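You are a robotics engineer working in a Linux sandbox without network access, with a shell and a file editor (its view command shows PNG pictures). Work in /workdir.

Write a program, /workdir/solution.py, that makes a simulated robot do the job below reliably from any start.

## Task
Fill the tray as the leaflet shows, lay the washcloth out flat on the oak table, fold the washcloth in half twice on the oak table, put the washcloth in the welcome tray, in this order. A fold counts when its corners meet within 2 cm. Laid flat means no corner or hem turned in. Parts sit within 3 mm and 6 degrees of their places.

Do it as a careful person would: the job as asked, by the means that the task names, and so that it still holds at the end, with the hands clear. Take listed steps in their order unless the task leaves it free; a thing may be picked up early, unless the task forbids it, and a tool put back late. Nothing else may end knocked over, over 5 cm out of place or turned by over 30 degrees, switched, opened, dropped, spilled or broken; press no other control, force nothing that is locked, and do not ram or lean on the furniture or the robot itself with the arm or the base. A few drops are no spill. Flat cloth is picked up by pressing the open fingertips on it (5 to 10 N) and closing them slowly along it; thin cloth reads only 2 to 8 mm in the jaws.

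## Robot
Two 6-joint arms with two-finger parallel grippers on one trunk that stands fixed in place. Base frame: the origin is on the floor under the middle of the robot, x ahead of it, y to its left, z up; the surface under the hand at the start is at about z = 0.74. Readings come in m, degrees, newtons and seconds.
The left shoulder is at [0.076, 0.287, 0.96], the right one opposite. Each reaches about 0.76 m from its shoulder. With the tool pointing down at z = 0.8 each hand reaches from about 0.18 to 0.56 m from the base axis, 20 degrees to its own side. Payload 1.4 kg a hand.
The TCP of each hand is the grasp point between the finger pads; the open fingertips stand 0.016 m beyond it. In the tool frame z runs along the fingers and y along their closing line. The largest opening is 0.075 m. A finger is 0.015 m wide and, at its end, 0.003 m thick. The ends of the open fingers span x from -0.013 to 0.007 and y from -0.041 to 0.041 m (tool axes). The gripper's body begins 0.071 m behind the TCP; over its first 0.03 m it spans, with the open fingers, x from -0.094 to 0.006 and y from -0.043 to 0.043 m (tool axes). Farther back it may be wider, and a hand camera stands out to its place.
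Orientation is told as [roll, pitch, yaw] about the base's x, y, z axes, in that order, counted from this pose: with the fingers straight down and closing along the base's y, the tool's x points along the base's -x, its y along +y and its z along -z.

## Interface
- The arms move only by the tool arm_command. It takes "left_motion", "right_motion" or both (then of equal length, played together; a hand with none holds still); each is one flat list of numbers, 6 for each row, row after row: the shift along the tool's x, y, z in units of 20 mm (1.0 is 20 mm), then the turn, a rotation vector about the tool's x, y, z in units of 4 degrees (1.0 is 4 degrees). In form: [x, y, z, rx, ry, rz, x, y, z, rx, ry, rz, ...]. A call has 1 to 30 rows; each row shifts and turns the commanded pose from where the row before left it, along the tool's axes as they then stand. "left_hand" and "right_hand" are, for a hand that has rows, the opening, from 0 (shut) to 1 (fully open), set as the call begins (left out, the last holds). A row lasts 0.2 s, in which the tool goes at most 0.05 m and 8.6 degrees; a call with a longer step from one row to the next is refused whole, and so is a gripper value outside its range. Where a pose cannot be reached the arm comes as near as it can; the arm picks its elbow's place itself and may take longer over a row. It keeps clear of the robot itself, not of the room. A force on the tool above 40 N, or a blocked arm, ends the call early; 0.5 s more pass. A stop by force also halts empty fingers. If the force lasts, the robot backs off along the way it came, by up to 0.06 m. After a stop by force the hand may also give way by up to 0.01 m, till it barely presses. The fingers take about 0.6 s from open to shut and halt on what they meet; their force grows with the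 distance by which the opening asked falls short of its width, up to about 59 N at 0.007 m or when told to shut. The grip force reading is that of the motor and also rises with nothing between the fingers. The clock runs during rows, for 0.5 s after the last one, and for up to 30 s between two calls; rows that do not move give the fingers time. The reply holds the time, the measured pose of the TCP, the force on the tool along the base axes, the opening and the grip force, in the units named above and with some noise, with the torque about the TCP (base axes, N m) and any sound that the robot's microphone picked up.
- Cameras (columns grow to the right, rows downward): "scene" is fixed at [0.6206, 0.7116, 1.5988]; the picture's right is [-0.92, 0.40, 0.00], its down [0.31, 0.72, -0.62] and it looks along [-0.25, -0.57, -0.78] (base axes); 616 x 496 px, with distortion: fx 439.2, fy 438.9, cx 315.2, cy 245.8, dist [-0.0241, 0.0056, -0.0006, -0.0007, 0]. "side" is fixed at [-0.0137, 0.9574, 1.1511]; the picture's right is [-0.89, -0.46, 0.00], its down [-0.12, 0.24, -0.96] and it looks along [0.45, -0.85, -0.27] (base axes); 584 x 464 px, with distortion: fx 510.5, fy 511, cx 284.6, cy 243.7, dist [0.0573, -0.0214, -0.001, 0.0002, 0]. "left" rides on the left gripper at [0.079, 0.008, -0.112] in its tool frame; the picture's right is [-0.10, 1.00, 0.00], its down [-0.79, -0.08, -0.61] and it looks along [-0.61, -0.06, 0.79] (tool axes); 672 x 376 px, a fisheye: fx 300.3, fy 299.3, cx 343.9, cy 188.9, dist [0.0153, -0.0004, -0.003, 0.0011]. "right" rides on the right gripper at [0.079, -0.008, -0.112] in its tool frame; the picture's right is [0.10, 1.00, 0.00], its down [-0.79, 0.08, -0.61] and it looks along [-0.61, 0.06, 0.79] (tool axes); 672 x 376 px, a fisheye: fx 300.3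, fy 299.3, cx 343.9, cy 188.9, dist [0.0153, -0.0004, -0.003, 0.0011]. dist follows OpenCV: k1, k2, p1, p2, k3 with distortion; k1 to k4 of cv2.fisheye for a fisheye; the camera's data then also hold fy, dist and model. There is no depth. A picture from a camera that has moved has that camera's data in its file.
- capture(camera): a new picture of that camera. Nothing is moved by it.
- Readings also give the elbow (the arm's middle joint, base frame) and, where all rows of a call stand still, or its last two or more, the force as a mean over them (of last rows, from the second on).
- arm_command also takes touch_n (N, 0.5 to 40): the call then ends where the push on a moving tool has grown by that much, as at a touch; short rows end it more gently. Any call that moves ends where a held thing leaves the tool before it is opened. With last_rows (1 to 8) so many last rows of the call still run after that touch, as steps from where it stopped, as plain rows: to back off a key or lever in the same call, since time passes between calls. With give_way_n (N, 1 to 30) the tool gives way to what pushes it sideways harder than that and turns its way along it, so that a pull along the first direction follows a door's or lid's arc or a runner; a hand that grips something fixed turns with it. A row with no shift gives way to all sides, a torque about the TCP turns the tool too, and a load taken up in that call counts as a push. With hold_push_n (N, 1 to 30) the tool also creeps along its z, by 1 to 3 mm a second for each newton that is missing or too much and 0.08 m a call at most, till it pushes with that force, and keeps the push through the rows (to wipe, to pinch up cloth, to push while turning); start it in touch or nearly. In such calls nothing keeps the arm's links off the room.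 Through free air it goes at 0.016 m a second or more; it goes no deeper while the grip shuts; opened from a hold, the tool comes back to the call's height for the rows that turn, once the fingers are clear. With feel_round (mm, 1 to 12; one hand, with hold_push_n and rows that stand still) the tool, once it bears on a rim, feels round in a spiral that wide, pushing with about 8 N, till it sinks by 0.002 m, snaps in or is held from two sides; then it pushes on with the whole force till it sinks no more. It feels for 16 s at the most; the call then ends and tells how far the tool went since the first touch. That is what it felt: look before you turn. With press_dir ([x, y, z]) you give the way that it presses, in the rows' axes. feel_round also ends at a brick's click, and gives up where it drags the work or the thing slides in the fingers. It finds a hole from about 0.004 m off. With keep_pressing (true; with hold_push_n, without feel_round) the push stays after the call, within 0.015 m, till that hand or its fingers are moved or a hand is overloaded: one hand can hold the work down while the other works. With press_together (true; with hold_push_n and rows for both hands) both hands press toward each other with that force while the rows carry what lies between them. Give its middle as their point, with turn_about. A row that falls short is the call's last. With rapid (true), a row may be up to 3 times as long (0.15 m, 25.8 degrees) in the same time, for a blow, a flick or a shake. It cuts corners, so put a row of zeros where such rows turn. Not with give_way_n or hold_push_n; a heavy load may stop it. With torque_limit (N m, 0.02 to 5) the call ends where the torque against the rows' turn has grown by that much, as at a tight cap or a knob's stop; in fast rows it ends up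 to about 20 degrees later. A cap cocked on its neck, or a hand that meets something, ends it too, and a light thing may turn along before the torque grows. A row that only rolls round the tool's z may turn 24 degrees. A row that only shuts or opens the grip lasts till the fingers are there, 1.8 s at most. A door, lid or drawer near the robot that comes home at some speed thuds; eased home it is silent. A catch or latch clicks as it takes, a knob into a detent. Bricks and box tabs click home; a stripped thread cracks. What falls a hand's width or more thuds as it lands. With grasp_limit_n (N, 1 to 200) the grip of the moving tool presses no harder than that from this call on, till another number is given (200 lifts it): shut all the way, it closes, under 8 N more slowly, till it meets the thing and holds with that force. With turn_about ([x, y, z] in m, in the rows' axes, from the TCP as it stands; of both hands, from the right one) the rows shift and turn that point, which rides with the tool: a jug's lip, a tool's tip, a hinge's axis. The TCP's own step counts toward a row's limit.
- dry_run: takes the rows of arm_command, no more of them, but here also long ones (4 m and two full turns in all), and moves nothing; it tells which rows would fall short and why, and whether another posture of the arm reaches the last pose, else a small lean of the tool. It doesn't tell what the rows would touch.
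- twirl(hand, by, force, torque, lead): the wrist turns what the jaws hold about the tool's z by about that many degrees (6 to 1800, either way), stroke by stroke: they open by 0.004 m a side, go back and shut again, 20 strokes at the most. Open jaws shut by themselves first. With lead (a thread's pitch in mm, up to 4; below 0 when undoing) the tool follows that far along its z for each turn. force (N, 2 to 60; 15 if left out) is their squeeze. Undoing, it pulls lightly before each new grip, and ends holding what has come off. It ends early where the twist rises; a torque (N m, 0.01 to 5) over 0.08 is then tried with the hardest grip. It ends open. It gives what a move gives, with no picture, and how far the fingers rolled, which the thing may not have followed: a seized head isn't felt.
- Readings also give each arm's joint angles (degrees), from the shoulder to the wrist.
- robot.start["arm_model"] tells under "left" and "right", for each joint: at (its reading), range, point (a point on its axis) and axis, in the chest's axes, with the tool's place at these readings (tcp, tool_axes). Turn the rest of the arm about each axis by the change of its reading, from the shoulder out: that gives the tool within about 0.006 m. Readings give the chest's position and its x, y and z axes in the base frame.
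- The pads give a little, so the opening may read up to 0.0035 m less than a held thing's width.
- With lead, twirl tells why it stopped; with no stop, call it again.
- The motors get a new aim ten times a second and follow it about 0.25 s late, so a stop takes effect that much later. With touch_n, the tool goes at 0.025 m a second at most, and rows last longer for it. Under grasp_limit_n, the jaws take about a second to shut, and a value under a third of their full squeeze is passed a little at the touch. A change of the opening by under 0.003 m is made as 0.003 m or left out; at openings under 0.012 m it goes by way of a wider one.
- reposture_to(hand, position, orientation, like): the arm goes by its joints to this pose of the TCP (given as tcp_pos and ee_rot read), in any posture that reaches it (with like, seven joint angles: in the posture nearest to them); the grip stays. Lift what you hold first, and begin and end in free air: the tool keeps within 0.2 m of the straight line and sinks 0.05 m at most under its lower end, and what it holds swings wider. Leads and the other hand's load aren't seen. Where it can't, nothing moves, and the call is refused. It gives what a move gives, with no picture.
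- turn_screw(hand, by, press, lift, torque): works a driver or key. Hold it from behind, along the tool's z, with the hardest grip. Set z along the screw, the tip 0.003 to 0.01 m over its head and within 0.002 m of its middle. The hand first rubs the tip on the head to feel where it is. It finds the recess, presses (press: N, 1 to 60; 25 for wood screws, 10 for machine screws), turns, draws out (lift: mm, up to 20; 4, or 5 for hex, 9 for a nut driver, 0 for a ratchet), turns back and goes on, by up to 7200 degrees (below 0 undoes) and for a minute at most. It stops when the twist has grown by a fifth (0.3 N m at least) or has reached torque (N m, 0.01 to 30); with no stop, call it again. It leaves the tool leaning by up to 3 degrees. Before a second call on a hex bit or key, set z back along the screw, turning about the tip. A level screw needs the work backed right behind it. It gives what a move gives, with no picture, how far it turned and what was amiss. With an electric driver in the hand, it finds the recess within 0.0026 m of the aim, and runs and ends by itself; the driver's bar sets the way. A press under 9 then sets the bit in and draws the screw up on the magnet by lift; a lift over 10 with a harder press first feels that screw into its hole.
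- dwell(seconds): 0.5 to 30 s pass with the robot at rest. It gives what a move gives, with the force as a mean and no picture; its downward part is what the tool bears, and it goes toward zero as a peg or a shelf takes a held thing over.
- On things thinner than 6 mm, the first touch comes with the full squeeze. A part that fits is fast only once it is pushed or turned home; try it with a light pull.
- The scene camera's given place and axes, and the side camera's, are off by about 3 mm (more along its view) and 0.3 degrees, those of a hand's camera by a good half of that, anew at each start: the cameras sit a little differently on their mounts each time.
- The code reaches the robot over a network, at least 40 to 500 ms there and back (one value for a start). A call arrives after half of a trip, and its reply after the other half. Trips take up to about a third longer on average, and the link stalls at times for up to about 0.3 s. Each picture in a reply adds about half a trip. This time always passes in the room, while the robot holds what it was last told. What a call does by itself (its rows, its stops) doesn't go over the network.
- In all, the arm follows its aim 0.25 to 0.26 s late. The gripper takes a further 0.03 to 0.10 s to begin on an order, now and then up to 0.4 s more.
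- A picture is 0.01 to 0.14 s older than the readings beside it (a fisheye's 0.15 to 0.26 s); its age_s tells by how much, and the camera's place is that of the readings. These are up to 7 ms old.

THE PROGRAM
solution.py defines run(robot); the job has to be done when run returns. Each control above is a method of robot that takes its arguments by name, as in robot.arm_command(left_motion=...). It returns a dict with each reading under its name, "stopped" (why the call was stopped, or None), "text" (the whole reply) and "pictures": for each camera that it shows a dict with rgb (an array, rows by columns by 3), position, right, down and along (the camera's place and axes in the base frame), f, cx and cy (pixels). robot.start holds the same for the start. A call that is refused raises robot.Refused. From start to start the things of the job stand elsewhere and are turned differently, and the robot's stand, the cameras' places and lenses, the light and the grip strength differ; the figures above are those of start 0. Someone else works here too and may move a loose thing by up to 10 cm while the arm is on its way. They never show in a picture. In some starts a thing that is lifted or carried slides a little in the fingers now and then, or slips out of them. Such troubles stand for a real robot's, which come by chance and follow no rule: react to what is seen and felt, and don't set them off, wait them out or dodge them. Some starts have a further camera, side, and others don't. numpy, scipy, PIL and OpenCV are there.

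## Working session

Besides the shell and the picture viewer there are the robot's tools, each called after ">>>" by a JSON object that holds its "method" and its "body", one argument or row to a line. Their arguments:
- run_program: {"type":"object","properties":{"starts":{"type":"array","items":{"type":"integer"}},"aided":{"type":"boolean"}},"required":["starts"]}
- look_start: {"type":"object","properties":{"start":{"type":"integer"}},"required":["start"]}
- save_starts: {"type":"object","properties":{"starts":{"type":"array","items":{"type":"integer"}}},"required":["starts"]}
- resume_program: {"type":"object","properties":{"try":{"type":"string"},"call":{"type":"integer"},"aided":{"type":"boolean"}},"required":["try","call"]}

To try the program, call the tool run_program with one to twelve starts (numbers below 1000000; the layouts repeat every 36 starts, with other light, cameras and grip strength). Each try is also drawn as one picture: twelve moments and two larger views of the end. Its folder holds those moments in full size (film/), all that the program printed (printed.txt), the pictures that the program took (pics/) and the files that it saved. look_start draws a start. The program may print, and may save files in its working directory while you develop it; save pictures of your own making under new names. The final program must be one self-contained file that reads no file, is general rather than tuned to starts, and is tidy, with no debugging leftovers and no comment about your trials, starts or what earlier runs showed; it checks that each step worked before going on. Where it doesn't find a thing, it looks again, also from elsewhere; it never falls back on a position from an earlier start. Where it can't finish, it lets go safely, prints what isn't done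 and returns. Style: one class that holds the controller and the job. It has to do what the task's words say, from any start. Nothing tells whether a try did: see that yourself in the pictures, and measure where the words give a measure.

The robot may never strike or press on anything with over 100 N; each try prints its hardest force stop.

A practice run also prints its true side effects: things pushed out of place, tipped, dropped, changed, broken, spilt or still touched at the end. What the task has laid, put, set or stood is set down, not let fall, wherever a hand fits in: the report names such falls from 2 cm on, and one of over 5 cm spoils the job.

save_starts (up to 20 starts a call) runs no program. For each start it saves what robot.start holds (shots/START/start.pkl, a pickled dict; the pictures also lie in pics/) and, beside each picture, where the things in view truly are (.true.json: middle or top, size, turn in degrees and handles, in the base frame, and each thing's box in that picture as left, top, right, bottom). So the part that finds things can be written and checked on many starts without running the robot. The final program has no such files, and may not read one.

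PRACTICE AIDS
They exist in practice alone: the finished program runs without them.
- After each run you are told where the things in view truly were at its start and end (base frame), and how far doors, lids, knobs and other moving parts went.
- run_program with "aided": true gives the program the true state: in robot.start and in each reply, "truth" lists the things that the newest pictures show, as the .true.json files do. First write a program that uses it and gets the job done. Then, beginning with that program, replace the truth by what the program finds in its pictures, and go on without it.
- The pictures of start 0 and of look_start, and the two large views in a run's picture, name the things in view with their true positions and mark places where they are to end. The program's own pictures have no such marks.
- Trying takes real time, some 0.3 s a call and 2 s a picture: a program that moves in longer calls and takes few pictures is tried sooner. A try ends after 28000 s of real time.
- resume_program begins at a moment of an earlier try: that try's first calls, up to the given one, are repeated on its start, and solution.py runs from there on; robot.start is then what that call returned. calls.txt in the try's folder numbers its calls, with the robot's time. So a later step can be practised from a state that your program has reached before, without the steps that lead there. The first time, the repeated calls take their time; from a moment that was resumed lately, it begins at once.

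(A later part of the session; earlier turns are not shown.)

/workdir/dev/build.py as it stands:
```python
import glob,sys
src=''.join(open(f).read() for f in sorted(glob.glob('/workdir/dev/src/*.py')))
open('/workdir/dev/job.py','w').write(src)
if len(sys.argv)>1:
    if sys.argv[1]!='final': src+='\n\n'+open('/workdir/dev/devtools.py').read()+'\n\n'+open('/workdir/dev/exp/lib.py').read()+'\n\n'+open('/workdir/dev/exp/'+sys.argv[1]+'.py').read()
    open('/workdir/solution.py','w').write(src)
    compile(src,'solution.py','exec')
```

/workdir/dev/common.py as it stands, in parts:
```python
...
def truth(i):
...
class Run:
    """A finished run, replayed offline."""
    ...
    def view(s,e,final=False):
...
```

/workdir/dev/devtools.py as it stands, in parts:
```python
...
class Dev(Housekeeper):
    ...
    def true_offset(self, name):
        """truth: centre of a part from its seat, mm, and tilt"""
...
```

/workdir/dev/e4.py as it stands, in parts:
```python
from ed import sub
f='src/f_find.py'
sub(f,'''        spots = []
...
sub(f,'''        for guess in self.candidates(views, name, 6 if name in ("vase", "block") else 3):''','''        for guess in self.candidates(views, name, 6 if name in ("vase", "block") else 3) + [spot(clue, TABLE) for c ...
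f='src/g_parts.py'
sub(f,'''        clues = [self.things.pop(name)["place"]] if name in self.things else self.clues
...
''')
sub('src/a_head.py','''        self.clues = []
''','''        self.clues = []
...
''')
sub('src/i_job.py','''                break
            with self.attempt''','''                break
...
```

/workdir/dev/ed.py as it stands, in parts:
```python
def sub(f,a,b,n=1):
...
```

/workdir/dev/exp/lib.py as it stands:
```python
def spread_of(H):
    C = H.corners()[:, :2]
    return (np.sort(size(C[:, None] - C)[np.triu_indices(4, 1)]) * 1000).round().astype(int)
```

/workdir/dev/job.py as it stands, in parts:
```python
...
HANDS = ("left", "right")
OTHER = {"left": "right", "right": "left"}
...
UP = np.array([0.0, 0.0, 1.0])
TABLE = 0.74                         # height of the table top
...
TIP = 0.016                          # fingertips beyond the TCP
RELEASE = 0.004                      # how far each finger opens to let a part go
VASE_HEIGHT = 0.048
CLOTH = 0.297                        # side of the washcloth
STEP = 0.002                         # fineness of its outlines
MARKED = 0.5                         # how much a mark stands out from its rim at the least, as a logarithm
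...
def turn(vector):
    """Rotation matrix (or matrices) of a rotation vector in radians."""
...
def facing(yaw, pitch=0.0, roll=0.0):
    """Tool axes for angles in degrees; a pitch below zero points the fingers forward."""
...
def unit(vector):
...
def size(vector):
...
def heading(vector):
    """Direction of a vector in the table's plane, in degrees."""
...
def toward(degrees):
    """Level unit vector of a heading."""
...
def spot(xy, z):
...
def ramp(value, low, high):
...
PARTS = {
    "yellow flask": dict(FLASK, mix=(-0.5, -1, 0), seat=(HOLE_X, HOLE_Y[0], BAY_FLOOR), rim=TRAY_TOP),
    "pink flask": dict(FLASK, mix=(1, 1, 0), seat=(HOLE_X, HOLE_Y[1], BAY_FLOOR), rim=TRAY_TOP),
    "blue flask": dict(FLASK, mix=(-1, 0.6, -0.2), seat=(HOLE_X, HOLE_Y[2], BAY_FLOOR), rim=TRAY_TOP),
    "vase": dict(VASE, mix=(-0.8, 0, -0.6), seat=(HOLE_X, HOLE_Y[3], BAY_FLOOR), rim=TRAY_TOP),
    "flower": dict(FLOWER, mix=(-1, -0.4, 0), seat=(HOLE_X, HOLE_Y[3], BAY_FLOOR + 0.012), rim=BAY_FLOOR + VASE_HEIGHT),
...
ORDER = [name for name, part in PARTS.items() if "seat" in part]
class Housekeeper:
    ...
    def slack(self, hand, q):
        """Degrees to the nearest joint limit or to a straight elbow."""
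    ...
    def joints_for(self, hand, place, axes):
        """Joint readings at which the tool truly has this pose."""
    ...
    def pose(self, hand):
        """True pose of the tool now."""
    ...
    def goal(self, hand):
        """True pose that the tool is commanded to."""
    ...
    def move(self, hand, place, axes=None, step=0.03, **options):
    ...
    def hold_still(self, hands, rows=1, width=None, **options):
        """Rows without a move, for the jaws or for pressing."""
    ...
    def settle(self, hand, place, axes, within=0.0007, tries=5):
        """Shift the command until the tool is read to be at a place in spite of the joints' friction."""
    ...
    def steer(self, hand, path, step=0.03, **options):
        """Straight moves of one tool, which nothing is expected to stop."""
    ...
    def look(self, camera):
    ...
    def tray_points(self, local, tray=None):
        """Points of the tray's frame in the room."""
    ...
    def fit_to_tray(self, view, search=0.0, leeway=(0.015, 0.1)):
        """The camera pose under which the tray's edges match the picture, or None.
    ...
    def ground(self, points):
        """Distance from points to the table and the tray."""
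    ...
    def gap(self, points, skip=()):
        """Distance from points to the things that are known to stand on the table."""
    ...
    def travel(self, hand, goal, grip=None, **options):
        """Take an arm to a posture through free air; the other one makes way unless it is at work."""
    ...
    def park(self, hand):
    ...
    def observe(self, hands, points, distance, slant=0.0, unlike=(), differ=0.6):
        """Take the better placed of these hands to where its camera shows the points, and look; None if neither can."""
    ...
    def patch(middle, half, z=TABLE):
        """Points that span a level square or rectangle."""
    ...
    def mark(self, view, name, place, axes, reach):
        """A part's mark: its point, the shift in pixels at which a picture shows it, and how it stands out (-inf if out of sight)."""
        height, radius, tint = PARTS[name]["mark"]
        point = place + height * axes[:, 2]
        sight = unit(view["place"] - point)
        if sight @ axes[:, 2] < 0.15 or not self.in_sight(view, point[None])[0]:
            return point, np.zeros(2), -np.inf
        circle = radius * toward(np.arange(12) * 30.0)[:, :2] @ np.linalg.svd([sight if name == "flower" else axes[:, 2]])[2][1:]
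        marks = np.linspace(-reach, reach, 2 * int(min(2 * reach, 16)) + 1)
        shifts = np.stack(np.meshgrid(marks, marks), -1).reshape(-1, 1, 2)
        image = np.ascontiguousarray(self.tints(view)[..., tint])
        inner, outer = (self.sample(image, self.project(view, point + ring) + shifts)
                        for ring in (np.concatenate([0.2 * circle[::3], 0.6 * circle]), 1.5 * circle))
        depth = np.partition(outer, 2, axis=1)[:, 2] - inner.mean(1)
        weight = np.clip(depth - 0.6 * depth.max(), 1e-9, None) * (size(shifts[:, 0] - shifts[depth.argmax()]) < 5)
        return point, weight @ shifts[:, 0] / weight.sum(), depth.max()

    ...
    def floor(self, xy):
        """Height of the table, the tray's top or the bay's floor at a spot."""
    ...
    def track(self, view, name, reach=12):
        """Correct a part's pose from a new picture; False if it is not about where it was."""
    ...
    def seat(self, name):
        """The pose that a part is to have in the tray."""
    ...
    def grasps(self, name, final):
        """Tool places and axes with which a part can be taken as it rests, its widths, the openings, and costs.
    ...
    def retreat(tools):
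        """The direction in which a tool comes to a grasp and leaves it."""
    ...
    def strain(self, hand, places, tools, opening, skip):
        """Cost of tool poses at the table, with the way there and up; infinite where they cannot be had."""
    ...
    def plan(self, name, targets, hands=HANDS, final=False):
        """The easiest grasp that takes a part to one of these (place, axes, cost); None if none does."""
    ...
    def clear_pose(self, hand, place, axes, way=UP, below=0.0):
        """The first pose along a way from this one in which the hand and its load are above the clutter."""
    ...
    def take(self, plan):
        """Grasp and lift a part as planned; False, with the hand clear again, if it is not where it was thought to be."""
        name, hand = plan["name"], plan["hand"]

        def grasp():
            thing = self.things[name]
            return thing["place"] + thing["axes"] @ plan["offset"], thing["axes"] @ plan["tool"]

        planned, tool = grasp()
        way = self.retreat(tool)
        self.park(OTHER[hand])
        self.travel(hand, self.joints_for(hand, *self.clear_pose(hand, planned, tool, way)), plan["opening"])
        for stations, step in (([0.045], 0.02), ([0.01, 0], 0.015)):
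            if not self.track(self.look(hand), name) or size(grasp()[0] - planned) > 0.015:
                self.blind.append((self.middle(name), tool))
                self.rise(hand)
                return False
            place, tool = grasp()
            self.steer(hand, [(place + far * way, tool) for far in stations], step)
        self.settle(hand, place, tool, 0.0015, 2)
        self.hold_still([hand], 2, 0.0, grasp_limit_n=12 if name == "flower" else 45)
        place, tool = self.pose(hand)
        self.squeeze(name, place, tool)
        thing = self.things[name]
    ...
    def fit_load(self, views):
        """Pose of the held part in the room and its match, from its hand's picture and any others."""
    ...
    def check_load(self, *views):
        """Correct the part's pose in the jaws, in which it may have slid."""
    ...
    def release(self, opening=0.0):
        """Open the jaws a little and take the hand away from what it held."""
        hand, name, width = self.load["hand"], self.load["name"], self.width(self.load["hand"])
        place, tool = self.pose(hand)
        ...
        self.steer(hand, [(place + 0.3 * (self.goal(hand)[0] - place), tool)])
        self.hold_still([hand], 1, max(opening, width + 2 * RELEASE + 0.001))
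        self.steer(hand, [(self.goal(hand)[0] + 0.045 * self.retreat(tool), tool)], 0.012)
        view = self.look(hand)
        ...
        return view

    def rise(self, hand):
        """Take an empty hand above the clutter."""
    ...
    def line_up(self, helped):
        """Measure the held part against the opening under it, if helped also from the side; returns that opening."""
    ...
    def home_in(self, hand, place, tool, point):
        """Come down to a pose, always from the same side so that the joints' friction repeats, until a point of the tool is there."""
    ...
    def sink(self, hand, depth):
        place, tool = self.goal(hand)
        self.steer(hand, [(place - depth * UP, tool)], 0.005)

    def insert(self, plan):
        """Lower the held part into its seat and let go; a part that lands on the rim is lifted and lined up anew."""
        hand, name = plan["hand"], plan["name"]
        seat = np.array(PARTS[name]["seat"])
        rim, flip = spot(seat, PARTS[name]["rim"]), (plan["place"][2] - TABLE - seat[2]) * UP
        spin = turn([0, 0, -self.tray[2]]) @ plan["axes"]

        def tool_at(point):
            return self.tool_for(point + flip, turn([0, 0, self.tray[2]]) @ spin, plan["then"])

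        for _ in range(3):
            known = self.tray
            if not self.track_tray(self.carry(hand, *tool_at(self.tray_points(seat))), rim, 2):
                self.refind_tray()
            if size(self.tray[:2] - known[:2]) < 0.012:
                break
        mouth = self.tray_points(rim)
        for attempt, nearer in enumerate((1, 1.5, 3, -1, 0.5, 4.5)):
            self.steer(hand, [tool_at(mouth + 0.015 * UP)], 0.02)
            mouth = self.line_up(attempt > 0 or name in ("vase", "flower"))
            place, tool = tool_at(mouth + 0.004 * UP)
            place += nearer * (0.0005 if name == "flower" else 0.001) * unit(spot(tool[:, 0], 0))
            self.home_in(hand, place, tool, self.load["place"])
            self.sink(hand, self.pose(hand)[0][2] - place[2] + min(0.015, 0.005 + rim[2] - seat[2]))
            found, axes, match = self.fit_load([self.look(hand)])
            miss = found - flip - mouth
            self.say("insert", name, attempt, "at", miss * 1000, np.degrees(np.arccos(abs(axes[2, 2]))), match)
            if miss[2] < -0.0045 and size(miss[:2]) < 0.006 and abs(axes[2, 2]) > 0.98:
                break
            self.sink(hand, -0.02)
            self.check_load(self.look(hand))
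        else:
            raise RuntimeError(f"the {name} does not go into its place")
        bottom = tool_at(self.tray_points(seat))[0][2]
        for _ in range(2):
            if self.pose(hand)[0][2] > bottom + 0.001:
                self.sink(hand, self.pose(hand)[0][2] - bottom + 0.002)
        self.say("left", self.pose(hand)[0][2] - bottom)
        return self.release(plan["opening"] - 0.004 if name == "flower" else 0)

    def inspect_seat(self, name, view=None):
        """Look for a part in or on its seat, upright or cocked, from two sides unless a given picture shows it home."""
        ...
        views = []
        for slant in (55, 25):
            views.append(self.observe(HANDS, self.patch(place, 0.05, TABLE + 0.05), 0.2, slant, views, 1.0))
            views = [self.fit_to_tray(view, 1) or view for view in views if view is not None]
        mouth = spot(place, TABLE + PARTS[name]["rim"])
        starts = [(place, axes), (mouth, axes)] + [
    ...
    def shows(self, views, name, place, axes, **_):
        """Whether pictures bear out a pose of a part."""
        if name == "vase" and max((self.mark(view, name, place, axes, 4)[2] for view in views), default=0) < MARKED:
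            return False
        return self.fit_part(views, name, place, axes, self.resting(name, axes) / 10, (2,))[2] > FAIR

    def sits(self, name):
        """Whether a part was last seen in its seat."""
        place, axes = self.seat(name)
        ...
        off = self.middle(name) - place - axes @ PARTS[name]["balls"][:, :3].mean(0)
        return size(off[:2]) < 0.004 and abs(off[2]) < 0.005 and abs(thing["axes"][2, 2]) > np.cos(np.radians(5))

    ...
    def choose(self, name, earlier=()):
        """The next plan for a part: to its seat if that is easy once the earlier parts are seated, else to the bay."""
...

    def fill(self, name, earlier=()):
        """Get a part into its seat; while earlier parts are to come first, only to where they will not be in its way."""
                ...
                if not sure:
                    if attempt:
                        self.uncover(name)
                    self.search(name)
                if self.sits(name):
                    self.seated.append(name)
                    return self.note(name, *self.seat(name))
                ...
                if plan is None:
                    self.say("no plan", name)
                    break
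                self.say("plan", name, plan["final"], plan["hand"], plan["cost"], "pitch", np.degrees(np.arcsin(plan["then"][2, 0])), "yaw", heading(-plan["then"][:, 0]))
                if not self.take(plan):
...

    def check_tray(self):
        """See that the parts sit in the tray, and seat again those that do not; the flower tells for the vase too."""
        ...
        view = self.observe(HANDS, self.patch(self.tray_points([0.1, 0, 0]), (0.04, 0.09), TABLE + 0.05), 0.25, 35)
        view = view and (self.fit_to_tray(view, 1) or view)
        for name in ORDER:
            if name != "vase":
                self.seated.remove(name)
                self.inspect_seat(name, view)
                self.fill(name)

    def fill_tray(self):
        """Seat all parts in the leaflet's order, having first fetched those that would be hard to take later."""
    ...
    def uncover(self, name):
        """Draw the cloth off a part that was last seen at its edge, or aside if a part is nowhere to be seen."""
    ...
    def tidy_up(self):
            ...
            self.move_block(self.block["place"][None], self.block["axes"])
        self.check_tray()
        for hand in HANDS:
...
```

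View /workdir/v/a.png

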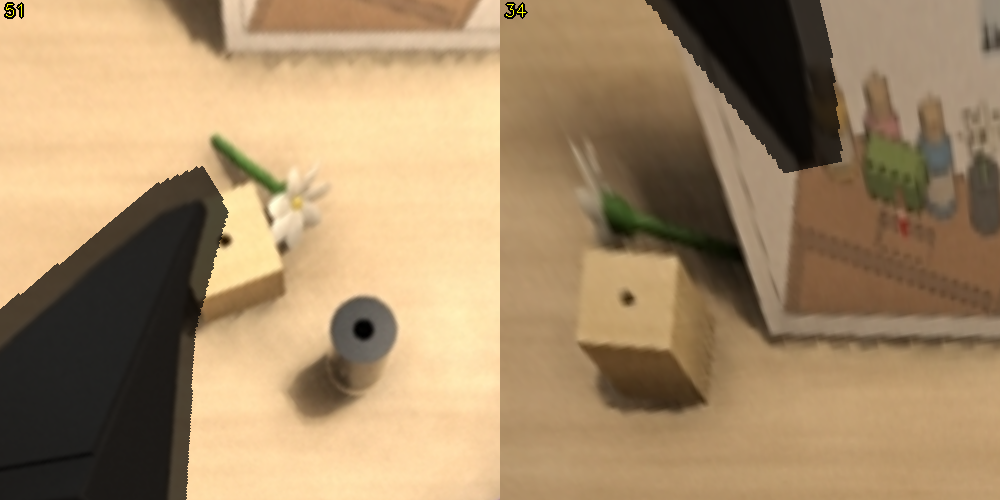

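```bash
cd /workdir/dev; sed -n '/^\[42 /,/^\[49 /p' ../runs/042_start28/notes.txt | cut -c1-130; cat > t74.py <<'EOF'
from common import *
import job as jb
from job import *
for run in ('042_start28','042_start35'):
    R=Run(run); H=R.H
    R.view(44 if '28' in run else 36,True); H.__dict__.update(__import__('copy').deepcopy([e for e in R.log if e['n']>=43 and 'mind' in e][0]['mind'])); H.load=None; H.busy=set()
    print(run,{k:v['place'].round(3).tolist() for k,v in H.things.items()},H.backdrop)
    def show(p): print('  ',p and (p['hand'],round(p['cost'],1),'width',p['width'],'pitch',np.degrees(np.arccos(-(H.things[p['name']]['axes']@p['tool'])[2,2])).round()))
    show(H.choose('flower'))
    b=H.things['block']
    pl=H.plan('block',[(p,b['axes'],0) for p in H.tray_points([[0.21, 0.04, 0], [0.21, -0.04, 0], [0.1, -0.165, 0], [0, -0.165, 0]])]); show(pl)
    pl=H.plan('block',[(b['place']+0.09*toward(a),b['axes'],0) for a in range(90,271,30)]); show(pl); print(pl and pl['place'])
    del H.things['block']
    show(H.choose('flower'))
    del H.things['vase']
    show(H.choose('flower'))
EOF
python3 t74.py
```

```text
[42 t=102] plan flower False right 10.78 pitch -36.51 yaw 43.41
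[45 t=112]   track flower False [0. 0. 0.] err [ 0.1 -0.5 -1.2]
[49 t=122] uncover flower 0.1755
042_start28 {'yellow flask': [0.363, -0.462, 0.739], 'pink flask': [0.48, -0.434, 0.742], 'blue flask': [0.555, -0.453, 0.74], 'vase': [0.601, -0.052, 0.739], 'soap': [0.709, -0.406, 0.741], 'block': [0.649, 0.013, 0.741], 'flower': [0.717, 0.021, 0.741]} 0.8200000000000003
   ('right', np.float64(10.8), 'width', np.float64(0.041), 'pitch', np.float64(50.0))
   None
   None
None
   ('right', np.float64(9.0), 'width', np.float64(0.041), 'pitch', np.float64(46.0))
   ('right', np.float64(8.7), 'width', np.float64(0.041), 'pitch', np.float64(46.0))
042_start35 {'yellow flask': [0.675, -0.334, 0.742], 'pink flask': [0.338, -0.398, 0.741], 'blue flask': [0.451, -0.372, 0.74], 'vase': [0.523, -0.07, 0.74], 'flower': [0.756, 0.043, 0.743], 'soap': [0.65, -0.251, 0.74], 'block': [0.708, 0.086, 0.739]} 0.7800000000000002
   None
   None
   None
None
   None
   None
```

>>> {"method": "save_starts", "body": {
  "starts": [71,64,107]
}}

```text
shots/71: start.pkl, pics/000_scene.true.json, pics/000_right.true.json, pics/000_left.true.json, pics/000_side.true.json
shots/64: start.pkl, pics/000_scene.true.json, pics/000_right.true.json, pics/000_left.true.json, pics/000_side.true.json
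shots/107: start.pkl, pics/000_scene.true.json, pics/000_right.true.json, pics/000_left.true.json, pics/000_side.true.json
```

```bash
cd /workdir/dev; python3 - <<'EOF'
from common import *
for a,b in ((35,71),(35,107),(28,64)):
    A,B=truth(a),truth(b)
    print(a,b,[(k,A[k]['centre'],B[k]['centre']) for k in ('tiare flower','flower block') if k in A and k in B])
EOF
cat > t74.py <<'EOF'
from common import *
import job as jb
from job import *
R=Run('042_start28'); H=R.H
for n in (43,56,176):
    R.view(n,True); H.__dict__.update(__import__('copy').deepcopy([e for e in R.log if e['n']>=n and 'mind' in e][0]['mind'])); H.load=None; H.busy=set(); H.blind=[]
    f=H.things['flower']; print(n,f['place'],f['axes'][:,2])
    places,tools,widths,openings,costs=H.grasps('flower',False)
    for hand in HANDS:
        tk=costs+H.strain(hand,places,tools,openings,['flower'])
        print('  ',hand,np.isfinite(tk).sum(),[(round(tk[k],1),widths[k],np.degrees(np.arccos(-tools[k][2,2])).round()) for k in np.argsort(tk)[:3] if np.isfinite(tk[k])])
    p=H.choose('flower'); print(p and p['cost'])
EOF
python3 t74.py
```

```text
35 71 [('tiare flower', [0.751, 0.08, 0.751], [0.751, 0.08, 0.751])]
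35 107 [('tiare flower', [0.751, 0.08, 0.751], [0.751, 0.08, 0.751])]
28 64 [('tiare flower', [0.692, -0.011, 0.751], [0.692, -0.011, 0.751])]
43 [0.717 0.021 0.741] [-0.67  -0.695  0.26 ]
   left 0 []
   right 3 [(np.float64(6.8), np.float64(0.041), np.float64(54.0)), (np.float64(7.6), np.float64(0.041), np.float64(54.0)), (np.float64(7.6), np.float64(0.041), np.float64(50.0))]
10.78023385520992
56 [0.717 0.016 0.74 ] [-0.675 -0.69   0.26 ]
   left 0 []
   right 0 []
None
176 [0.717 0.016 0.74 ] [-0.675 -0.69   0.26 ]
   left 0 []
   right 0 []
None
```

```bash
cd /workdir/dev; cp -r src src_ctx11a; sed -n '/^\[5[5-7][0-9] /p' ../runs/042_start5/notes.txt | cut -c1-130 | head -24; cat ed.py
```

```text
[550 t=704]   track flower True [-0.5  7.5  0. ] err [2.7 0.4 0.1]
[552 t=705]   track flower True [-1.2  0.4  0. ] err [1.7 0.9 0.1]
[561 t=718]   load 1 [-0.3 -1.  -0.1] [ 0.  -0.  -0.1] w 39.4
[565 t=725]   load 1 [-0.1 -0.   0. ] [-0.  -0.   0.1] w 39.4
[566 t=726]    miss [-2.3516  1.2306  2.5   ]
[567 t=728]    miss [-0.8564 -0.2802 -0.887 ]
[568 t=729]    miss [ 0.6423 -0.1295  0.2834]
[569 t=730]    true [-11.  -2.  43.   1.] -> [-8. -2. 36.  2.]
[570 t=730] insert flower 0 at [ 3.2402 -0.1455 -4.6179] 1.714 0.9494
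[571 t=732]    true [-8. -2. 36.  2.] -> [-1. -2. 35. 10.]
[572 t=734]    true [-1. -2. 35. 10.] -> [-13.  -2.  12.  35.]
[572 t=734] left -0.004436
def sub(f,a,b,n=1):
    f='/workdir/dev/'+f; s=open(f).read(); assert s.count(a)>=1,(f,a[:60]); assert n==0 or s.count(a)==n,(f,a[:60],s.count(a)); open(f,'w').write(s.replace(a,b))
```

```bash
cd /workdir/dev; cat t64.py; cat > t75.py <<'EOF'
import sys,copy
from common import *
import job as jb
from job import *
from collections import Counter
for d in sorted(glob.glob('/workdir/runs/042_*')):
    L=open(d+'/notes.txt').read().splitlines(); c=Counter()
    for k,l in enumerate(L):
        if ' insert ' in l:
            j=k-1
            while 'load' not in L[j]: j-=1
            nm=l.split('insert ')[1].split(' at')[0]
            if nm.split()[-2] in('vase','flower') : c[nm.split()[-2],'load 2' in L[j]]+=1
    print(d[-8:],truth(int(d.split('start')[1]))['welcome tray']['centre'][:2],dict(c))
EOF
python3 t75.py
```

```text
import sys
from common import *
import job as jb
R=Run(sys.argv[1]); H=R.H; n=int(sys.argv[2])
v=R.view(n); e=[e for e in R.log if e['n']<=n and 'aim' in e][-1]
H.now=e['reply']; H.aim=dict(e['aim']); H.last_moved='right'
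mouth=H.tray_points(jb.spot(jb.PARTS['vase']['seat'],jb.TRAY_TOP))
print(H.busy,[ (x['n'],x['kind'],x.get('camera')) for x in R.log if n-2<x['n']<n+4], len(R.state['shunned']['left']))
for k in range(3):
    c,q,s=H.vantage('left',H.patch(mouth,0.04,mouth[2]+0.005),0.2,52,[v],1.2)
    print(c,s,None if q is None else (np.degrees(q).round(),H.true_pose('left',q)[0],H.room('left',q,jb.JAW),H.route('left',q) is not None))
print(H.room('left',H.joints('left')),H.room('left',H.rest('left')))
_start10 [0.38, -0.275] {('vase', False): 7, ('flower', True): 1}
_start20 [0.43, -0.175] {('vase', False): 5, ('flower', True): 1}
_start21 [0.38, -0.175] {('vase', True): 1, ('vase', False): 1, ('flower', True): 2}
_start27 [0.43, -0.175] {('vase', True): 5, ('vase', False): 1, ('flower', True): 1}
_start28 [0.48, -0.275] {('vase', False): 3}
2_start3 [0.38, -0.275] {('vase', False): 10, ('flower', True): 2}
_start30 [0.43, -0.225] {('vase', False): 2, ('flower', True): 2}
_start32 [0.38, -0.175] {('vase', False): 5, ('vase', True): 3, ('flower', True): 1}
_start35 [0.43, -0.225] {('vase', False): 9}
2_start4 [0.38, -0.175] {('vase', False): 1, ('vase', True): 1, ('flower', True): 2}
2_start5 [0.48, -0.275] {('vase', False): 28, ('flower', False): 1}
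2_start6 [0.43, -0.225] {('vase', True): 1, ('flower', True): 1}
```

```bash
cd /workdir/dev; python3 - <<'EOF'
from ed import sub
g='src/g_parts.py'
sub(g,'''        self.steer(hand, [(place - depth * UP, tool)], 0.005)

    def insert(self, plan):
        """Lower the held part into its seat and let go; a part that lands on the rim is lifted and lined up anew."""
''','''        self.steer(hand, [(place - depth * UP, tool)], 0.005)

    def press_in(self, hand, bottom):
        """Lower the tool until its load bears; if that is above a height, feel round for the opening.

        Ending on a touch brings the command back to where the tool is.
        """
        self.move(hand, self.goal(hand)[0] - 0.045 * UP, step=0.002, touch_n=3)
        self.say("   touch", (self.pose(hand)[0][2] - bottom) * 1000, self.now["stopped"] is not None)
        if self.pose(hand)[0][2] > bottom + 0.003:
            if not self.hold_still([hand], 2, hold_push_n=8, feel_round=6, press_dir=(-UP @ self.aim[hand][1]).tolist()):
                self.move(hand, self.goal(hand)[0] - 0.025 * UP, step=0.001, touch_n=0.5)
                self.say("   felt in vain", self.now["stopped"] is not None)

    def insert(self, plan):
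        """Lower the held part into its seat and let go; a part that stays on the rim is lifted and tried nearer and farther."""
''')
sub(g,'''        for attempt, nearer in enumerate((1, 1.5, 3, -1, 0.5, 4.5)):
            self.steer(hand, [tool_at(mouth + 0.015 * UP)], 0.02)
            mouth = self.line_up(attempt > 0 or name in ("vase", "flower"))
            place, tool = tool_at(mouth + 0.004 * UP)
            place += nearer * (0.0005 if name == "flower" else 0.001) * unit(spot(tool[:, 0], 0))
            self.home_in(hand, place, tool, self.load["place"])
            self.sink(hand, self.pose(hand)[0][2] - place[2] + min(0.015, 0.005 + rim[2] - seat[2]))
            found, axes, match = self.fit_load([self.look(hand)])
            miss = found - flip - mouth
            self.say("insert", name, attempt, "at", miss * 1000, np.degrees(np.arccos(abs(axes[2, 2]))), match)
            if miss[2] < -0.0045 and size(miss[:2]) < 0.006 and abs(axes[2, 2]) > 0.98:
                break
            self.sink(hand, -0.02)
            self.check_load(self.look(hand))
        else:
            raise RuntimeError(f"the {name} does not go into its place")
        bottom = tool_at(self.tray_points(seat))[0][2]
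        for _ in range(2):
            if self.pose(hand)[0][2] > bottom + 0.001:
                self.sink(hand, self.pose(hand)[0][2] - bottom + 0.002)
        self.say("left", self.pose(hand)[0][2] - bottom)
''','''        for attempt, farther in enumerate((0, 0.0015, 0.005, -0.003, 0.008, 0.011)):
            self.steer(hand, [tool_at(mouth + 0.015 * UP)], 0.02)
            mouth = self.line_up(attempt > 0 or name == "flower")
            place, tool = tool_at(mouth + 0.004 * UP)
            place -= (farther + GLOSS * (name == "vase")) * unit(spot(tool[:, 0], 0))
            self.home_in(hand, place, tool, self.load["place"])
            bottom = tool_at(self.tray_points(seat))[0][2]
            if name == "flower":
                self.sink(hand, self.pose(hand)[0][2] - place[2] + 0.018)
            else:
                self.press_in(hand, bottom)
            found, axes, match = self.fit_load([self.look(hand)])
            miss = found - flip - mouth
            self.say("insert", name, attempt, "at", miss * 1000, np.degrees(np.arccos(abs(axes[2, 2]))), match)
            if miss[2] < -min(0.0075, 0.65 * (rim[2] - seat[2])) and size(miss[:2]) < 0.007 + abs(farther) and abs(axes[2, 2]) > 0.98:
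                break
            self.sink(hand, -0.025)
            self.check_load(self.look(hand))
        else:
            raise RuntimeError(f"the {name} does not go into its place")
        for _ in range(2):
            if self.pose(hand)[0][2] > bottom + 0.0015:
                self.sink(hand, self.pose(hand)[0][2] - bottom + 0.001)
        self.say("left", self.pose(hand)[0][2] - bottom)
''')
sub('src/a_head.py','''VASE_HEIGHT = 0.048
''','''VASE_HEIGHT = 0.048
GLOSS = 0.002                        # by how much the vase's mirroring wall makes it seem farther in the jaws
''')
sub(g,'''        """Open the jaws a little and take the hand away from what it held."""''','''        """Open the jaws, at first barely so that they flick nothing, and take the hand away from what it held."""''')
sub(g,'''        self.hold_still([hand], 1, max(opening, width + 2 * RELEASE + 0.001))
''','''        for gap in (width + RELEASE, max(opening, width + 2 * RELEASE + 0.001)):
            self.hold_still([hand], 2, gap)
''')
sub(g,'''        for slant in (55, 25):
            views.append(self.observe(HANDS, self.patch(place, 0.05, TABLE + 0.05), 0.2, slant, views, 1.0))
            views = [self.fit_to_tray(view, 1) or view for view in views if view is not None]
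''','''        for slant, distance in ((55, 0.2), (25, 0.2), (45, 0.24), (35, 0.27), (30, 0.3)):
            view = len(views) < 2 and self.observe(HANDS, self.patch(place, 0.05, TABLE + 0.05), distance, slant, views, 1.0)
            view = view and self.fit_to_tray(view, 2)
            views += [view] * bool(view)
''')
sub(g,'''        if name == "vase" and max((self.mark(view, name, place, axes, 4)[2] for view in views), default=0) < MARKED:
            return False
''','''        depths = [self.mark(view, name, place, axes, 3)[2] for view in views if PARTS[name]["mark"]]
        if name == "vase" and max(depths, default=0) < MARKED:
            return False
        if name == "flower" and len(views) > 1 and min(depths) > 0.6 * MARKED:
            return True
''')
sub('src/f_find.py','''        depth = np.partition(outer, 2, axis=1)[:, 2] - inner.mean(1)
''','''        depth = (np.partition(outer, 2, axis=1)[:, 2] - inner.mean(1)) * (1 + (name == "flower"))
''')
sub(g,'''    def sits(self, name):
        """Whether a part was last seen in its seat."""''','''    def sits(self, name, lean=4.0):
        """Whether a part was last seen in its seat, leaning by no more degrees than these."""''')
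sub(g,"np.cos(np.radians(5))","np.cos(np.radians(lean))")
sub(g,'''    def fill(self, name, earlier=()):''','''    def rake(self, name):
        """Push a part that no grasp can reach toward the robot, or out from behind something, with shut fingertips."""
        thing, balls, count = self.things[name], PARTS[name]["balls"], 6000
        centres = thing["place"] + balls[:, :3] @ thing["axes"].T
        middle, best = np.average(centres, 0, balls[:, 3] ** 3), dict(cost=np.inf)
        for hand in HANDS:
            out = heading(middle - self.arm[hand]["base"])
            ways, heights = toward(self.dice.uniform(0, 360, count)), self.dice.uniform(0.007, 0.022, (count, 1))
            tools = facing(out + self.dice.uniform(-20, 20, count), self.dice.uniform(-70, -10, count))
            tools = tools @ turn(self.dice.uniform(-2, 2, (count, 1)) * UP)
            start = spot(middle, self.floor(middle)) + heights * UP - (balls[:, 3].max() + 0.017) * ways - TIP * tools[..., 2]
            path = start + np.array([0.04 * self.retreat(tools), 0 * ways, 0.04 * ways, 0.07 * ways])
            swept = centres + np.array([0.015, 0.03, 0.05])[:, None, None, None] * ways[:, None]
            free = (np.minimum(self.gap(swept, [name]), self.ground(swept + 0.012 * UP) + 0.01) - balls[:, 3]).min(-1)
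            cost = size((middle + 0.05 * ways - self.arm[hand]["base"])[:, :2]) + 0.03 * ramp(free, 0.02, -0.01).sum(0) + heights[:, 0]
            q = self.joints_for(hand, path, np.broadcast_to(tools, (4,) + tools.shape))
            some = np.flatnonzero(self.slack(hand, q).min(0) > 2)
            room = np.minimum(self.room(hand, q[:2, some], 0, ["arm"], True), self.room(hand, q[2:, some], 0, [name, "arm"], True)).min(0)
            for k in some[room > 0.002]:
                if cost[k] < best["cost"]:
                    best = dict(cost=cost[k], hand=hand, path=[(place, tools[k]) for place in path[:, k]])
        if "hand" not in best:
            raise RuntimeError(f"the {name} is out of reach")
        hand, path = best["hand"], best["path"]
        self.say("rake", name, hand, best["cost"], path[1][0], path[3][0] - path[1][0])
        self.park(OTHER[hand])
        self.travel(hand, self.joints_for(hand, *self.clear_pose(hand, *path[1], self.retreat(path[1][1]))), 0)
        self.steer(hand, path[:2], 0.015)
        self.settle(hand, *path[1], 0.002, 2)
        self.steer(hand, [(place + self.goal(hand)[0] - path[1][0], tool) for place, tool in path[2:]], 0.008)
        self.rise(hand)

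    def fill(self, name, earlier=(), lean=3.5):''')
sub(g,'''                    if attempt:
                        self.uncover(name)''','''                    if attempt and not self.folded:
                        self.uncover(name)''')
sub(g,"                if self.sits(name):\n","                if self.sits(name, min(lean + 0.3 * attempt, 5.5)):\n")
sub(g,'''                    self.say("no plan", name)
                    break
''','''                    self.rake(name)
                    continue
''')
sub(g,'''    def check_tray(self):''','''    def check_tray(self, lean):''')
sub(g,'''                self.inspect_seat(name, view)
                self.fill(name)
''','''                self.inspect_seat(name, view)
                self.fill(name, lean=lean)
''')
sub(g,"        view = view and (self.fit_to_tray(view, 1) or view)\n","        view = view and self.fit_to_tray(view, 2)\n")
sub(g,'''        for name in ORDER:
            self.fill(name)''','''        for name in ORDER:
            self.fill(name)
        self.check_tray(4.0)''')
sub('src/i_job.py',"self.check_tray()","self.check_tray(4.6)")
sub(g,'''        """Grasp and lift a part as planned; False, with the hand clear again, if it is not where it was thought to be."""
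        name, hand = plan["name"], plan["hand"]
''','''        """Grasp and lift a part as planned; False, with the hand clear again, if it is not where it was thought to be.

        A part that was found again in the same spot after the hand's camera missed it is taken on trust.
        """
        name, hand = plan["name"], plan["hand"]
        hidden = any(size(middle - self.middle(name)) < 0.012 for middle, _ in self.blind)
''')
sub(g,"            if not self.track(self.look(hand), name) or size(grasp()[0] - planned) > 0.015:\n                self.blind.append((self.middle(name), tool))\n",
"            seen = self.track(self.look(hand), name)\n            if not (seen or hidden) or size(grasp()[0] - planned) > 0.015:\n                self.blind += [(self.middle(name), tool)] * (not seen)\n")
EOF
cat > exp/parts.py <<'EOF'
def experiment(H):
    H.patience = 8
    try:
        H.fill_tray()
    finally:
        H.look("scene")
        print("parts", *[None if H.true_offset(n) is None else H.true_offset(n).astype(int) for n in ORDER], "t", round(H.now["t"]))
EOF
python3 build.py; cat > t74.py <<'EOF'
from common import *
import job as jb, time
from job import *
class Stop(Exception): pass
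for run,n in (('042_start28',176),('042_start35',43)):
    R=Run(run); H=R.H
    R.view(n,True); H.__dict__.update(__import__('copy').deepcopy([e for e in R.log if e['n']>=n and 'mind' in e][0]['mind'])); H.load=None; H.busy=set(); H.blind=[]
    def say(*a): print(*a); raise Stop
    H.say=say
    for k in range(3):
        t=time.time()
        try: H.rake('flower')
        except Stop: pass
        except RuntimeError as e: print(e)
    print(time.time()-t)
EOF
python3 t74.py
```

```text
rake flower right 0.6674042610319654 [0.686 0.004 0.77 ] [-0.035 -0.061  0.   ]
rake flower right 0.6668928408458725 [ 0.691 -0.001  0.772] [-0.04  -0.058  0.   ]
rake flower right 0.6755662298999696 [0.675 0.009 0.77 ] [-0.017 -0.068  0.   ]
0.924483060836792
rake flower left 0.7493107820673157 [0.742 0.07  0.768] [0.01  0.069 0.   ]
rake flower left 0.7474387271260784 [0.751 0.063 0.767] [-0.009  0.069  0.   ]
rake flower left 0.7464175741069353 [0.748 0.065 0.769] [-0.003  0.07   0.   ]
0.1930840015411377
```

```bash
cd /workdir/dev; python3 build.py parts
```

```text
(no output)
```

>>> {"method": "run_program", "body": {
  "starts": [28,35,5,27,20,3],
  "aided": true
}}

```text
start 28: the program ran to its end; ended at 711 s after 319 calls; force stops 0; side effects: none; picture: runs/045_start28/film.png
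truly, at the start (base frame, m): monoi flask middle [0.355, -0.467, 0.779], turned -126.0 degrees; lotion flask middle [0.473, -0.441, 0.779], turned 93.0 degrees; bath salts flask middle [0.548, -0.459, 0.779], turned 92.0 degrees; guest soap middle [0.705, -0.415, 0.752], turned -77.0 degrees; bud vase middle [0.598, -0.061, 0.764], turned 26.0 degrees; tiare flower middle [0.692, -0.011, 0.751], turned -49.0 degrees; washcloth middle [0.417, -0.03, 0.76], its own corners [[0.384, 0.06, 0.743], [0.455, -0.017, 0.744], [0.53, -0.137, 0.76], [0.304, -0.04, 0.743]], 35% lying open; oak table top [0.625, 0.275, 0.74], turned -90.0 degrees; welcome tray top [0.433, -0.275, 0.746], turned -90.0 degrees; welcome tray middle [0.48, -0.275, 0.751], turned -90.0 degrees
truly, at the end (base frame, m): monoi flask middle [0.603, -0.206, 0.785], turned -88.0 degrees; lotion flask middle [0.606, -0.253, 0.785], turned 105.0 degrees; bath salts flask middle [0.609, -0.299, 0.785], turned 106.0 degrees; guest soap middle [0.705, -0.415, 0.752], turned -77.0 degrees; bud vase middle [0.61, -0.346, 0.77], turned -7.0 degrees; tiare flower middle [0.762, -0.098, 0.773], turned -142.0 degrees; washcloth middle [0.417, -0.03, 0.76], its own corners [[0.384, 0.06, 0.743], [0.455, -0.017, 0.744], [0.53, -0.138, 0.758], [0.304, -0.04, 0.743]], 35% lying open; oak table top [0.625, 0.275, 0.74], turned -90.0 degrees; welcome tray top [0.438, -0.284, 0.746], turned -87.0 degrees; leaflet middle [0.873, -0.212, 0.873], turned -94.0 degrees; flower block middle [0.646, 0.013, 0.754], turned -58.0 degrees; welcome tray middle [0.485, -0.282, 0.751], turned -87.0 degrees; orange t-shirt middle [0.512, 0.499, 0.766], its own corners (two of the hem, then the upper outer ends) [[0.53, 0.491,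 0.741], [0.496, 0.549, 0.741], [0.474, 0.586, 0.745], [0.579, 0.426, 0.741]], the middle of its top edge [0.512, 0.614, 0.741], 24% lying open
parts [0 0 0 0] [0 0 0 0] [1 0 0 0] [-1  0  0  0] [164 239 -18 180] [ 138 -144  -12    0] t 710
Traceback (most recent call last):
  File "solution.py", line 2608, in run
  File "solution.py", line 2623, in experiment
  File "solution.py", line 1771, in fill_tray
  File "solution.py", line 1752, in fill
RuntimeError: the flower is not in its place
cpu 78 MB 257 t 710.5 calls 319

start 35: the program ran to its end; ended at 656 s after 270 calls; force stops 0; side effects: tiare block was pushed out of place; picture: runs/045_start35/film.png
truly, at the start (base frame, m): monoi flask middle [0.67, -0.33, 0.779], turned -80.0 degrees; lotion flask middle [0.334, -0.397, 0.779], turned -18.0 degrees; bath salts flask middle [0.446, -0.37, 0.779], turned -168.0 degrees; guest soap middle [0.646, -0.249, 0.752], turned -56.0 degrees; bud vase middle [0.516, -0.068, 0.764], turned 166.0 degrees; tiare flower middle [0.751, 0.08, 0.751], turned -168.0 degrees; washcloth middle [0.414, 0.126, 0.757], its own corners [[0.379, 0.222, 0.743], [0.446, 0.143, 0.743], [0.53, 0.006, 0.743], [0.287, 0.107, 0.743]], 38% lying open; oak table top [0.575, 0.325, 0.74], turned -90.0 degrees; welcome tray top [0.383, -0.225, 0.746], turned -90.0 degrees; welcome tray middle [0.43, -0.225, 0.751], turned -90.0 degrees
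truly, at the end (base frame, m): monoi flask middle [0.554, -0.153, 0.785], turned -61.0 degrees; lotion flask middle [0.554, -0.201, 0.785], turned 2.0 degrees; bath salts flask middle [0.554, -0.248, 0.785], turned -159.0 degrees; guest soap middle [0.389, -0.268, 0.758], turned -86.0 degrees; bud vase middle [0.553, -0.294, 0.77], turned 136.0 degrees; tiare flower middle [0.758, 0.092, 0.751], turned 139.0 degrees; washcloth middle [0.414, 0.126, 0.757], its own corners [[0.379, 0.222, 0.743], [0.446, 0.143, 0.743], [0.53, 0.006, 0.743], [0.287, 0.107, 0.743]], 38% lying open; oak table top [0.575, 0.325, 0.74], turned -90.0 degrees; welcome tray top [0.385, -0.224, 0.746], turned -90.0 degrees; leaflet middle [0.804, -0.175, 0.873], turned -90.0 degrees; flower block middle [0.729, 0.171, 0.754], turned -85.0 degrees; welcome tray middle [0.432, -0.224, 0.751], turned -90.0 degrees; orange t-shirt middle [0.462, 0.549, 0.766], its own corners (two of the hem, then the upper outer ends) [[0.48, 0.541, 0.741], [0.446, 0.599, 0.741], [0.424, 0.636, 0.745], [0.529, 0.476, 0.741]], the middle of its top edge [0.462, 0.664, 0.741], 24% lying open
parts [0 1 0 0] [0 0 0 0] [0 0 0 0] [-1  0  0  0] [204 386 -40  75] [-118  -44   -6    0] t 653
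Traceback (most recent call last):
  File "solution.py", line 2608, in run
  File "solution.py", line 2623, in experiment
  File "solution.py", line 1771, in fill_tray
  File "solution.py", line 1752, in fill
RuntimeError: the flower is not in its place
cpu 69 MB 256 t 652.7 calls 270

start 5: the program ran to its end; ended at 798 s after 445 calls; force stops 0; side effects: none; picture: runs/045_start5/film.png
truly, at the start (base frame, m): monoi flask middle [0.403, -0.437, 0.779], turned 129.0 degrees; lotion flask middle [0.49, -0.491, 0.779], turned 2.0 degrees; bath salts flask middle [0.331, -0.432, 0.779], turned -39.0 degrees; guest soap middle [0.68, -0.304, 0.752], turned 71.0 degrees; bud vase middle [0.564, -0.43, 0.764], turned -63.0 degrees; tiare flower middle [0.55, 0.136, 0.751], turned 125.0 degrees; washcloth middle [0.429, 0.045, 0.757], its own corners [[0.389, 0.137, 0.743], [0.462, 0.064, 0.743], [0.546, -0.052, 0.784], [0.302, 0.02, 0.743]], 38% lying open; oak table top [0.625, 0.275, 0.74], turned -90.0 degrees; welcome tray top [0.433, -0.275, 0.746], turned -90.0 degrees; welcome tray middle [0.48, -0.275, 0.751], turned -90.0 degrees
truly, at the end (base frame, m): monoi flask middle [0.602, -0.204, 0.785], turned 162.0 degrees; lotion flask middle [0.602, -0.252, 0.785], turned 21.0 degrees; bath salts flask middle [0.603, -0.299, 0.785], turned -20.0 degrees; guest soap middle [0.395, -0.323, 0.758], turned 84.0 degrees; bud vase middle [0.603, -0.345, 0.77], turned -46.0 degrees; tiare flower middle [0.42, -0.233, 0.757], turned 27.0 degrees; washcloth middle [0.429, 0.045, 0.757], its own corners [[0.389, 0.137, 0.743], [0.462, 0.064, 0.743], [0.546, -0.052, 0.784], [0.302, 0.02, 0.743]], 38% lying open; oak table top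 [0.625, 0.275, 0.74], turned -90.0 degrees; welcome tray top [0.434, -0.277, 0.746], turned -89.0 degrees; welcome tray middle [0.481, -0.277, 0.751], turned -89.0 degrees; flower block middle [0.675, -0.045, 0.754], turned -90.0 degrees; orange t-shirt middle [0.512, 0.499, 0.766], its own corners (two of the hem, then the upper outer ends) [[0.53, 0.491, 0.741], [0.496, 0.549, 0.741], [0.474, 0.586, 0.745], [0.579, 0.426, 0.741]], the middle of its top edge [0.512, 0.614, 0.741], 24% lying open; leaflet middle [0.832, -0.182, 0.873], turned -89.0 degrees
parts [0 1 0 0] [-1  0  0  0] [0 0 0 0] [-1  0  0  0] [-182  115  -34   75] [-161  -44   -6    0] t 798
Traceback (most recent call last):
  File "solution.py", line 2608, in run
  File "solution.py", line 2623, in experiment
  File "solution.py", line 1771, in fill_tray
  File "solution.py", line 1752, in fill
RuntimeError: the flower is not in its place
cpu 69 MB 255 t 797.8 calls 445

start 27: the program ran to its end; ended at 1954 s after 949 calls; force stops 0; side effects: none; picture: runs/045_start27/film.png
truly, at the start (base frame, m): monoi flask middle [0.564, -0.318, 0.779], turned 62.0 degrees; lotion flask middle [0.286, -0.324, 0.779], turned 4.0 degrees; bath salts flask middle [0.392, -0.368, 0.779], turned -96.0 degrees; guest soap middle [0.467, -0.356, 0.752], turned -170.0 degrees; bud vase middle [0.562, 0.083, 0.764], turned -44.0 degrees; tiare flower middle [0.365, -0.03, 0.751], turned -130.0 degrees; washcloth middle [0.421, 0.16, 0.76], its own corners [[0.437, 0.254, 0.743], [0.453, 0.15, 0.743], [0.467, 0.105, 0.774], [0.312, 0.205, 0.743]], 30% lying open; oak table top [0.575, 0.375, 0.74], turned -90.0 degrees; welcome tray top [0.383, -0.175, 0.746], turned -90.0 degrees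; welcome tray middle [0.43, -0.175, 0.751], turned -90.0 degrees; flower block middle [0.625, 0.055, 0.754], turned -90.0 degrees
truly, at the end (base frame, m): monoi flask middle [0.553, -0.108, 0.785], turned 85.0 degrees; lotion flask middle [0.554, -0.156, 0.785], turned 67.0 degrees; bath salts flask middle [0.555, -0.202, 0.785], turned -79.0 degrees; guest soap middle [0.385, -0.225, 0.758], turned -88.0 degrees; bud vase middle [0.557, -0.249, 0.77], turned -62.0 degrees; tiare flower middle [0.558, -0.25, 0.791], turned 100.0 degrees; washcloth middle [0.421, 0.16, 0.76], its own corners [[0.437, 0.254, 0.743], [0.453, 0.15, 0.743], [0.467, 0.105, 0.774], [0.312, 0.205, 0.743]], 30% lying open; oak table top [0.575, 0.375, 0.74], turned -90.0 degrees; welcome tray top [0.385, -0.183, 0.746], turned -89.0 degrees; welcome tray middle [0.432, -0.182, 0.751], turned -89.0 degrees; orange t-shirt middle [0.462, 0.599, 0.766], its own corners (two of the hem, then the upper outer ends) [[0.48, 0.591, 0.741], [0.446, 0.649, 0.741], [0.424, 0.686, 0.745], [0.529, 0.526, 0.741]], the middle of its top edge [0.462, 0.714, 0.741], 24% lying open; flower block middle [0.625, 0.055, 0.754], turned -90.0 degrees; leaflet middle [0.79, -0.074, 0.873], turned -94.0 degrees
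parts [0 2 0 0] [0 1 0 0] [1 2 0 0] [2 1 0 0] [3 0 0 0] [-122  -42   -6    0] t 1954
Traceback (most recent call last):
  File "solution.py", line 2608, in run
  File "solution.py", line 2623, in experiment
  File "solution.py", line 1771, in fill_tray
  File "solution.py", line 1752, in fill
RuntimeError: the soap is not in its place
cpu 87 MB 416 t 1953.8 calls 949

start 20: the program ran to its end; ended at 912 s after 439 calls; force stops 0; side effects: none; picture: runs/045_start20/film.png
truly, at the start (base frame, m): monoi flask middle [0.649, -0.085, 0.779], turned -15.0 degrees; lotion flask middle [0.516, -0.359, 0.779], turned 84.0 degrees; bath salts flask middle [0.437, -0.316, 0.779], turned -97.0 degrees; guest soap middle [0.645, -0.246, 0.752], turned -82.0 degrees; bud vase middle [0.541, 0.041, 0.764], turned -83.0 degrees; tiare flower middle [0.525, 0.219, 0.751], turned 71.0 degrees; washcloth middle [0.393, 0.118, 0.757], its own corners [[0.361, 0.209, 0.743], [0.427, 0.134, 0.743], [0.521, 0.044, 0.743], [0.263, 0.079, 0.743]], 38% lying open; oak table top [0.575, 0.375, 0.74], turned -90.0 degrees; welcome tray top [0.383, -0.175, 0.746], turned -90.0 degrees; welcome tray middle [0.43, -0.175, 0.751], turned -90.0 degrees; flower block middle [0.625, 0.055, 0.754], turned -90.0 degrees
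truly, at the end (base frame, m): monoi flask middle [0.574, -0.115, 0.785], turned -8.0 degrees; lotion flask middle [0.571, -0.162, 0.785], turned 95.0 degrees; bath salts flask middle [0.568, -0.209, 0.785], turned -104.0 degrees; guest soap middle [0.522, -0.181, 0.764], turned -94.0 degrees; bud vase middle [0.564, -0.255, 0.77], turned -139.0 degrees; tiare flower middle [0.564, -0.254, 0.791], turned 154.0 degrees; washcloth middle [0.393, 0.118, 0.757], its own corners [[0.361, 0.209, 0.743], [0.427, 0.134, 0.743], [0.521, 0.044, 0.743], [0.263, 0.079, 0.743]], 38% lying open; oak table top [0.575, 0.375, 0.74], turned -90.0 degrees; welcome tray top [0.4, -0.174, 0.746], turned -94.0 degrees; welcome tray middle [0.447, -0.177, 0.751], turned -94.0 degrees; leaflet middle [0.794, -0.128, 0.873], turned -89.0 degrees; orange t-shirt middle [0.462, 0.599, 0.766], its own corners (two of the hem, then the upper outer ends) [[0.48, 0.591, 0.741], [0.446, 0.649, 0.741], [0.424, 0.686, 0.745], [0.529, 0.526, 0.741]], the middle of its top edge [0.462, 0.714, 0.741], 24% lying open; flower block middle [0.625, 0.055, 0.754], turned -90.0 degrees
parts [0 1 0 0] [1 1 0 0] [1 0 0 0] [0 0 0 0] [0 1 0 0] [0 1 0 0] t 911
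cpu 58 MB 258 t 910.7 calls 439

start 3: the program ran to its end; ended at 587 s after 306 calls; force stops 0; side effects: none; picture: runs/045_start3/film.png
truly, at the start (base frame, m): monoi flask middle [0.4, -0.434, 0.779], turned -123.0 degrees; lotion flask middle [0.262, -0.445, 0.779], turned -99.0 degrees; bath salts flask middle [0.325, -0.434, 0.779], turned -59.0 degrees; guest soap middle [0.528, -0.428, 0.752], turned -97.0 degrees; bud vase middle [0.577, -0.147, 0.764], turned 54.0 degrees; tiare flower middle [0.489, 0.011, 0.751], turned -36.0 degrees; washcloth middle [0.308, 0.011, 0.76], its own corners [[0.263, 0.103, 0.743], [0.347, 0.028, 0.743], [0.437, -0.069, 0.764], [0.189, -0.02, 0.743]], 35% lying open; oak table top [0.525, 0.275, 0.74], turned -90.0 degrees; welcome tray top [0.333, -0.275, 0.746], turned -90.0 degrees; flower block middle [0.53, -0.051, 0.754], turned -88.0 degrees; welcome tray middle [0.38, -0.275, 0.751], turned -90.0 degrees
truly, at the end (base frame, m): monoi flask middle [0.504, -0.207, 0.785], turned -86.0 degrees; lotion flask middle [0.505, -0.254, 0.785], turned -43.0 degrees; bath salts flask middle [0.506, -0.3, 0.785], turned -27.0 degrees; guest soap middle [0.458, -0.277, 0.764], turned -89.0 degrees; bud vase middle [0.505, -0.348, 0.77], turned 37.0 degrees; tiare flower middle [0.507, -0.347, 0.792], turned 123.0 degrees; washcloth middle [0.308, 0.011, 0.76], its own corners [[0.263, 0.103, 0.743], [0.347, 0.028, 0.743], [0.437, -0.07, 0.764], [0.189, -0.02, 0.743]], 35% lying open; oak table top [0.525, 0.275, 0.74], turned -90.0 degrees; welcome tray top [0.336, -0.279, 0.746], turned -89.0 degrees; leaflet middle [0.742, -0.247, 0.873], turned -91.0 degrees; welcome tray middle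 [0.383, -0.278, 0.751], turned -89.0 degrees; orange t-shirt middle [0.412, 0.499, 0.766], its own corners (two of the hem, then the upper outer ends) [[0.43, 0.491, 0.741], [0.396, 0.55, 0.741], [0.374, 0.586, 0.745], [0.479, 0.426, 0.741]], the middle of its top edge [0.412, 0.614, 0.741], 24% lying open; flower block middle [0.53, -0.051, 0.754], turned -88.0 degrees
parts [ 0 -1  0  0] [ 0 -1  0  0] [1 0 0 0] [-1 -2  0  0] [ 1 -1  1  5] [0 0 0 0] t 585
cpu 49 MB 340 t 585.3 calls 306
```

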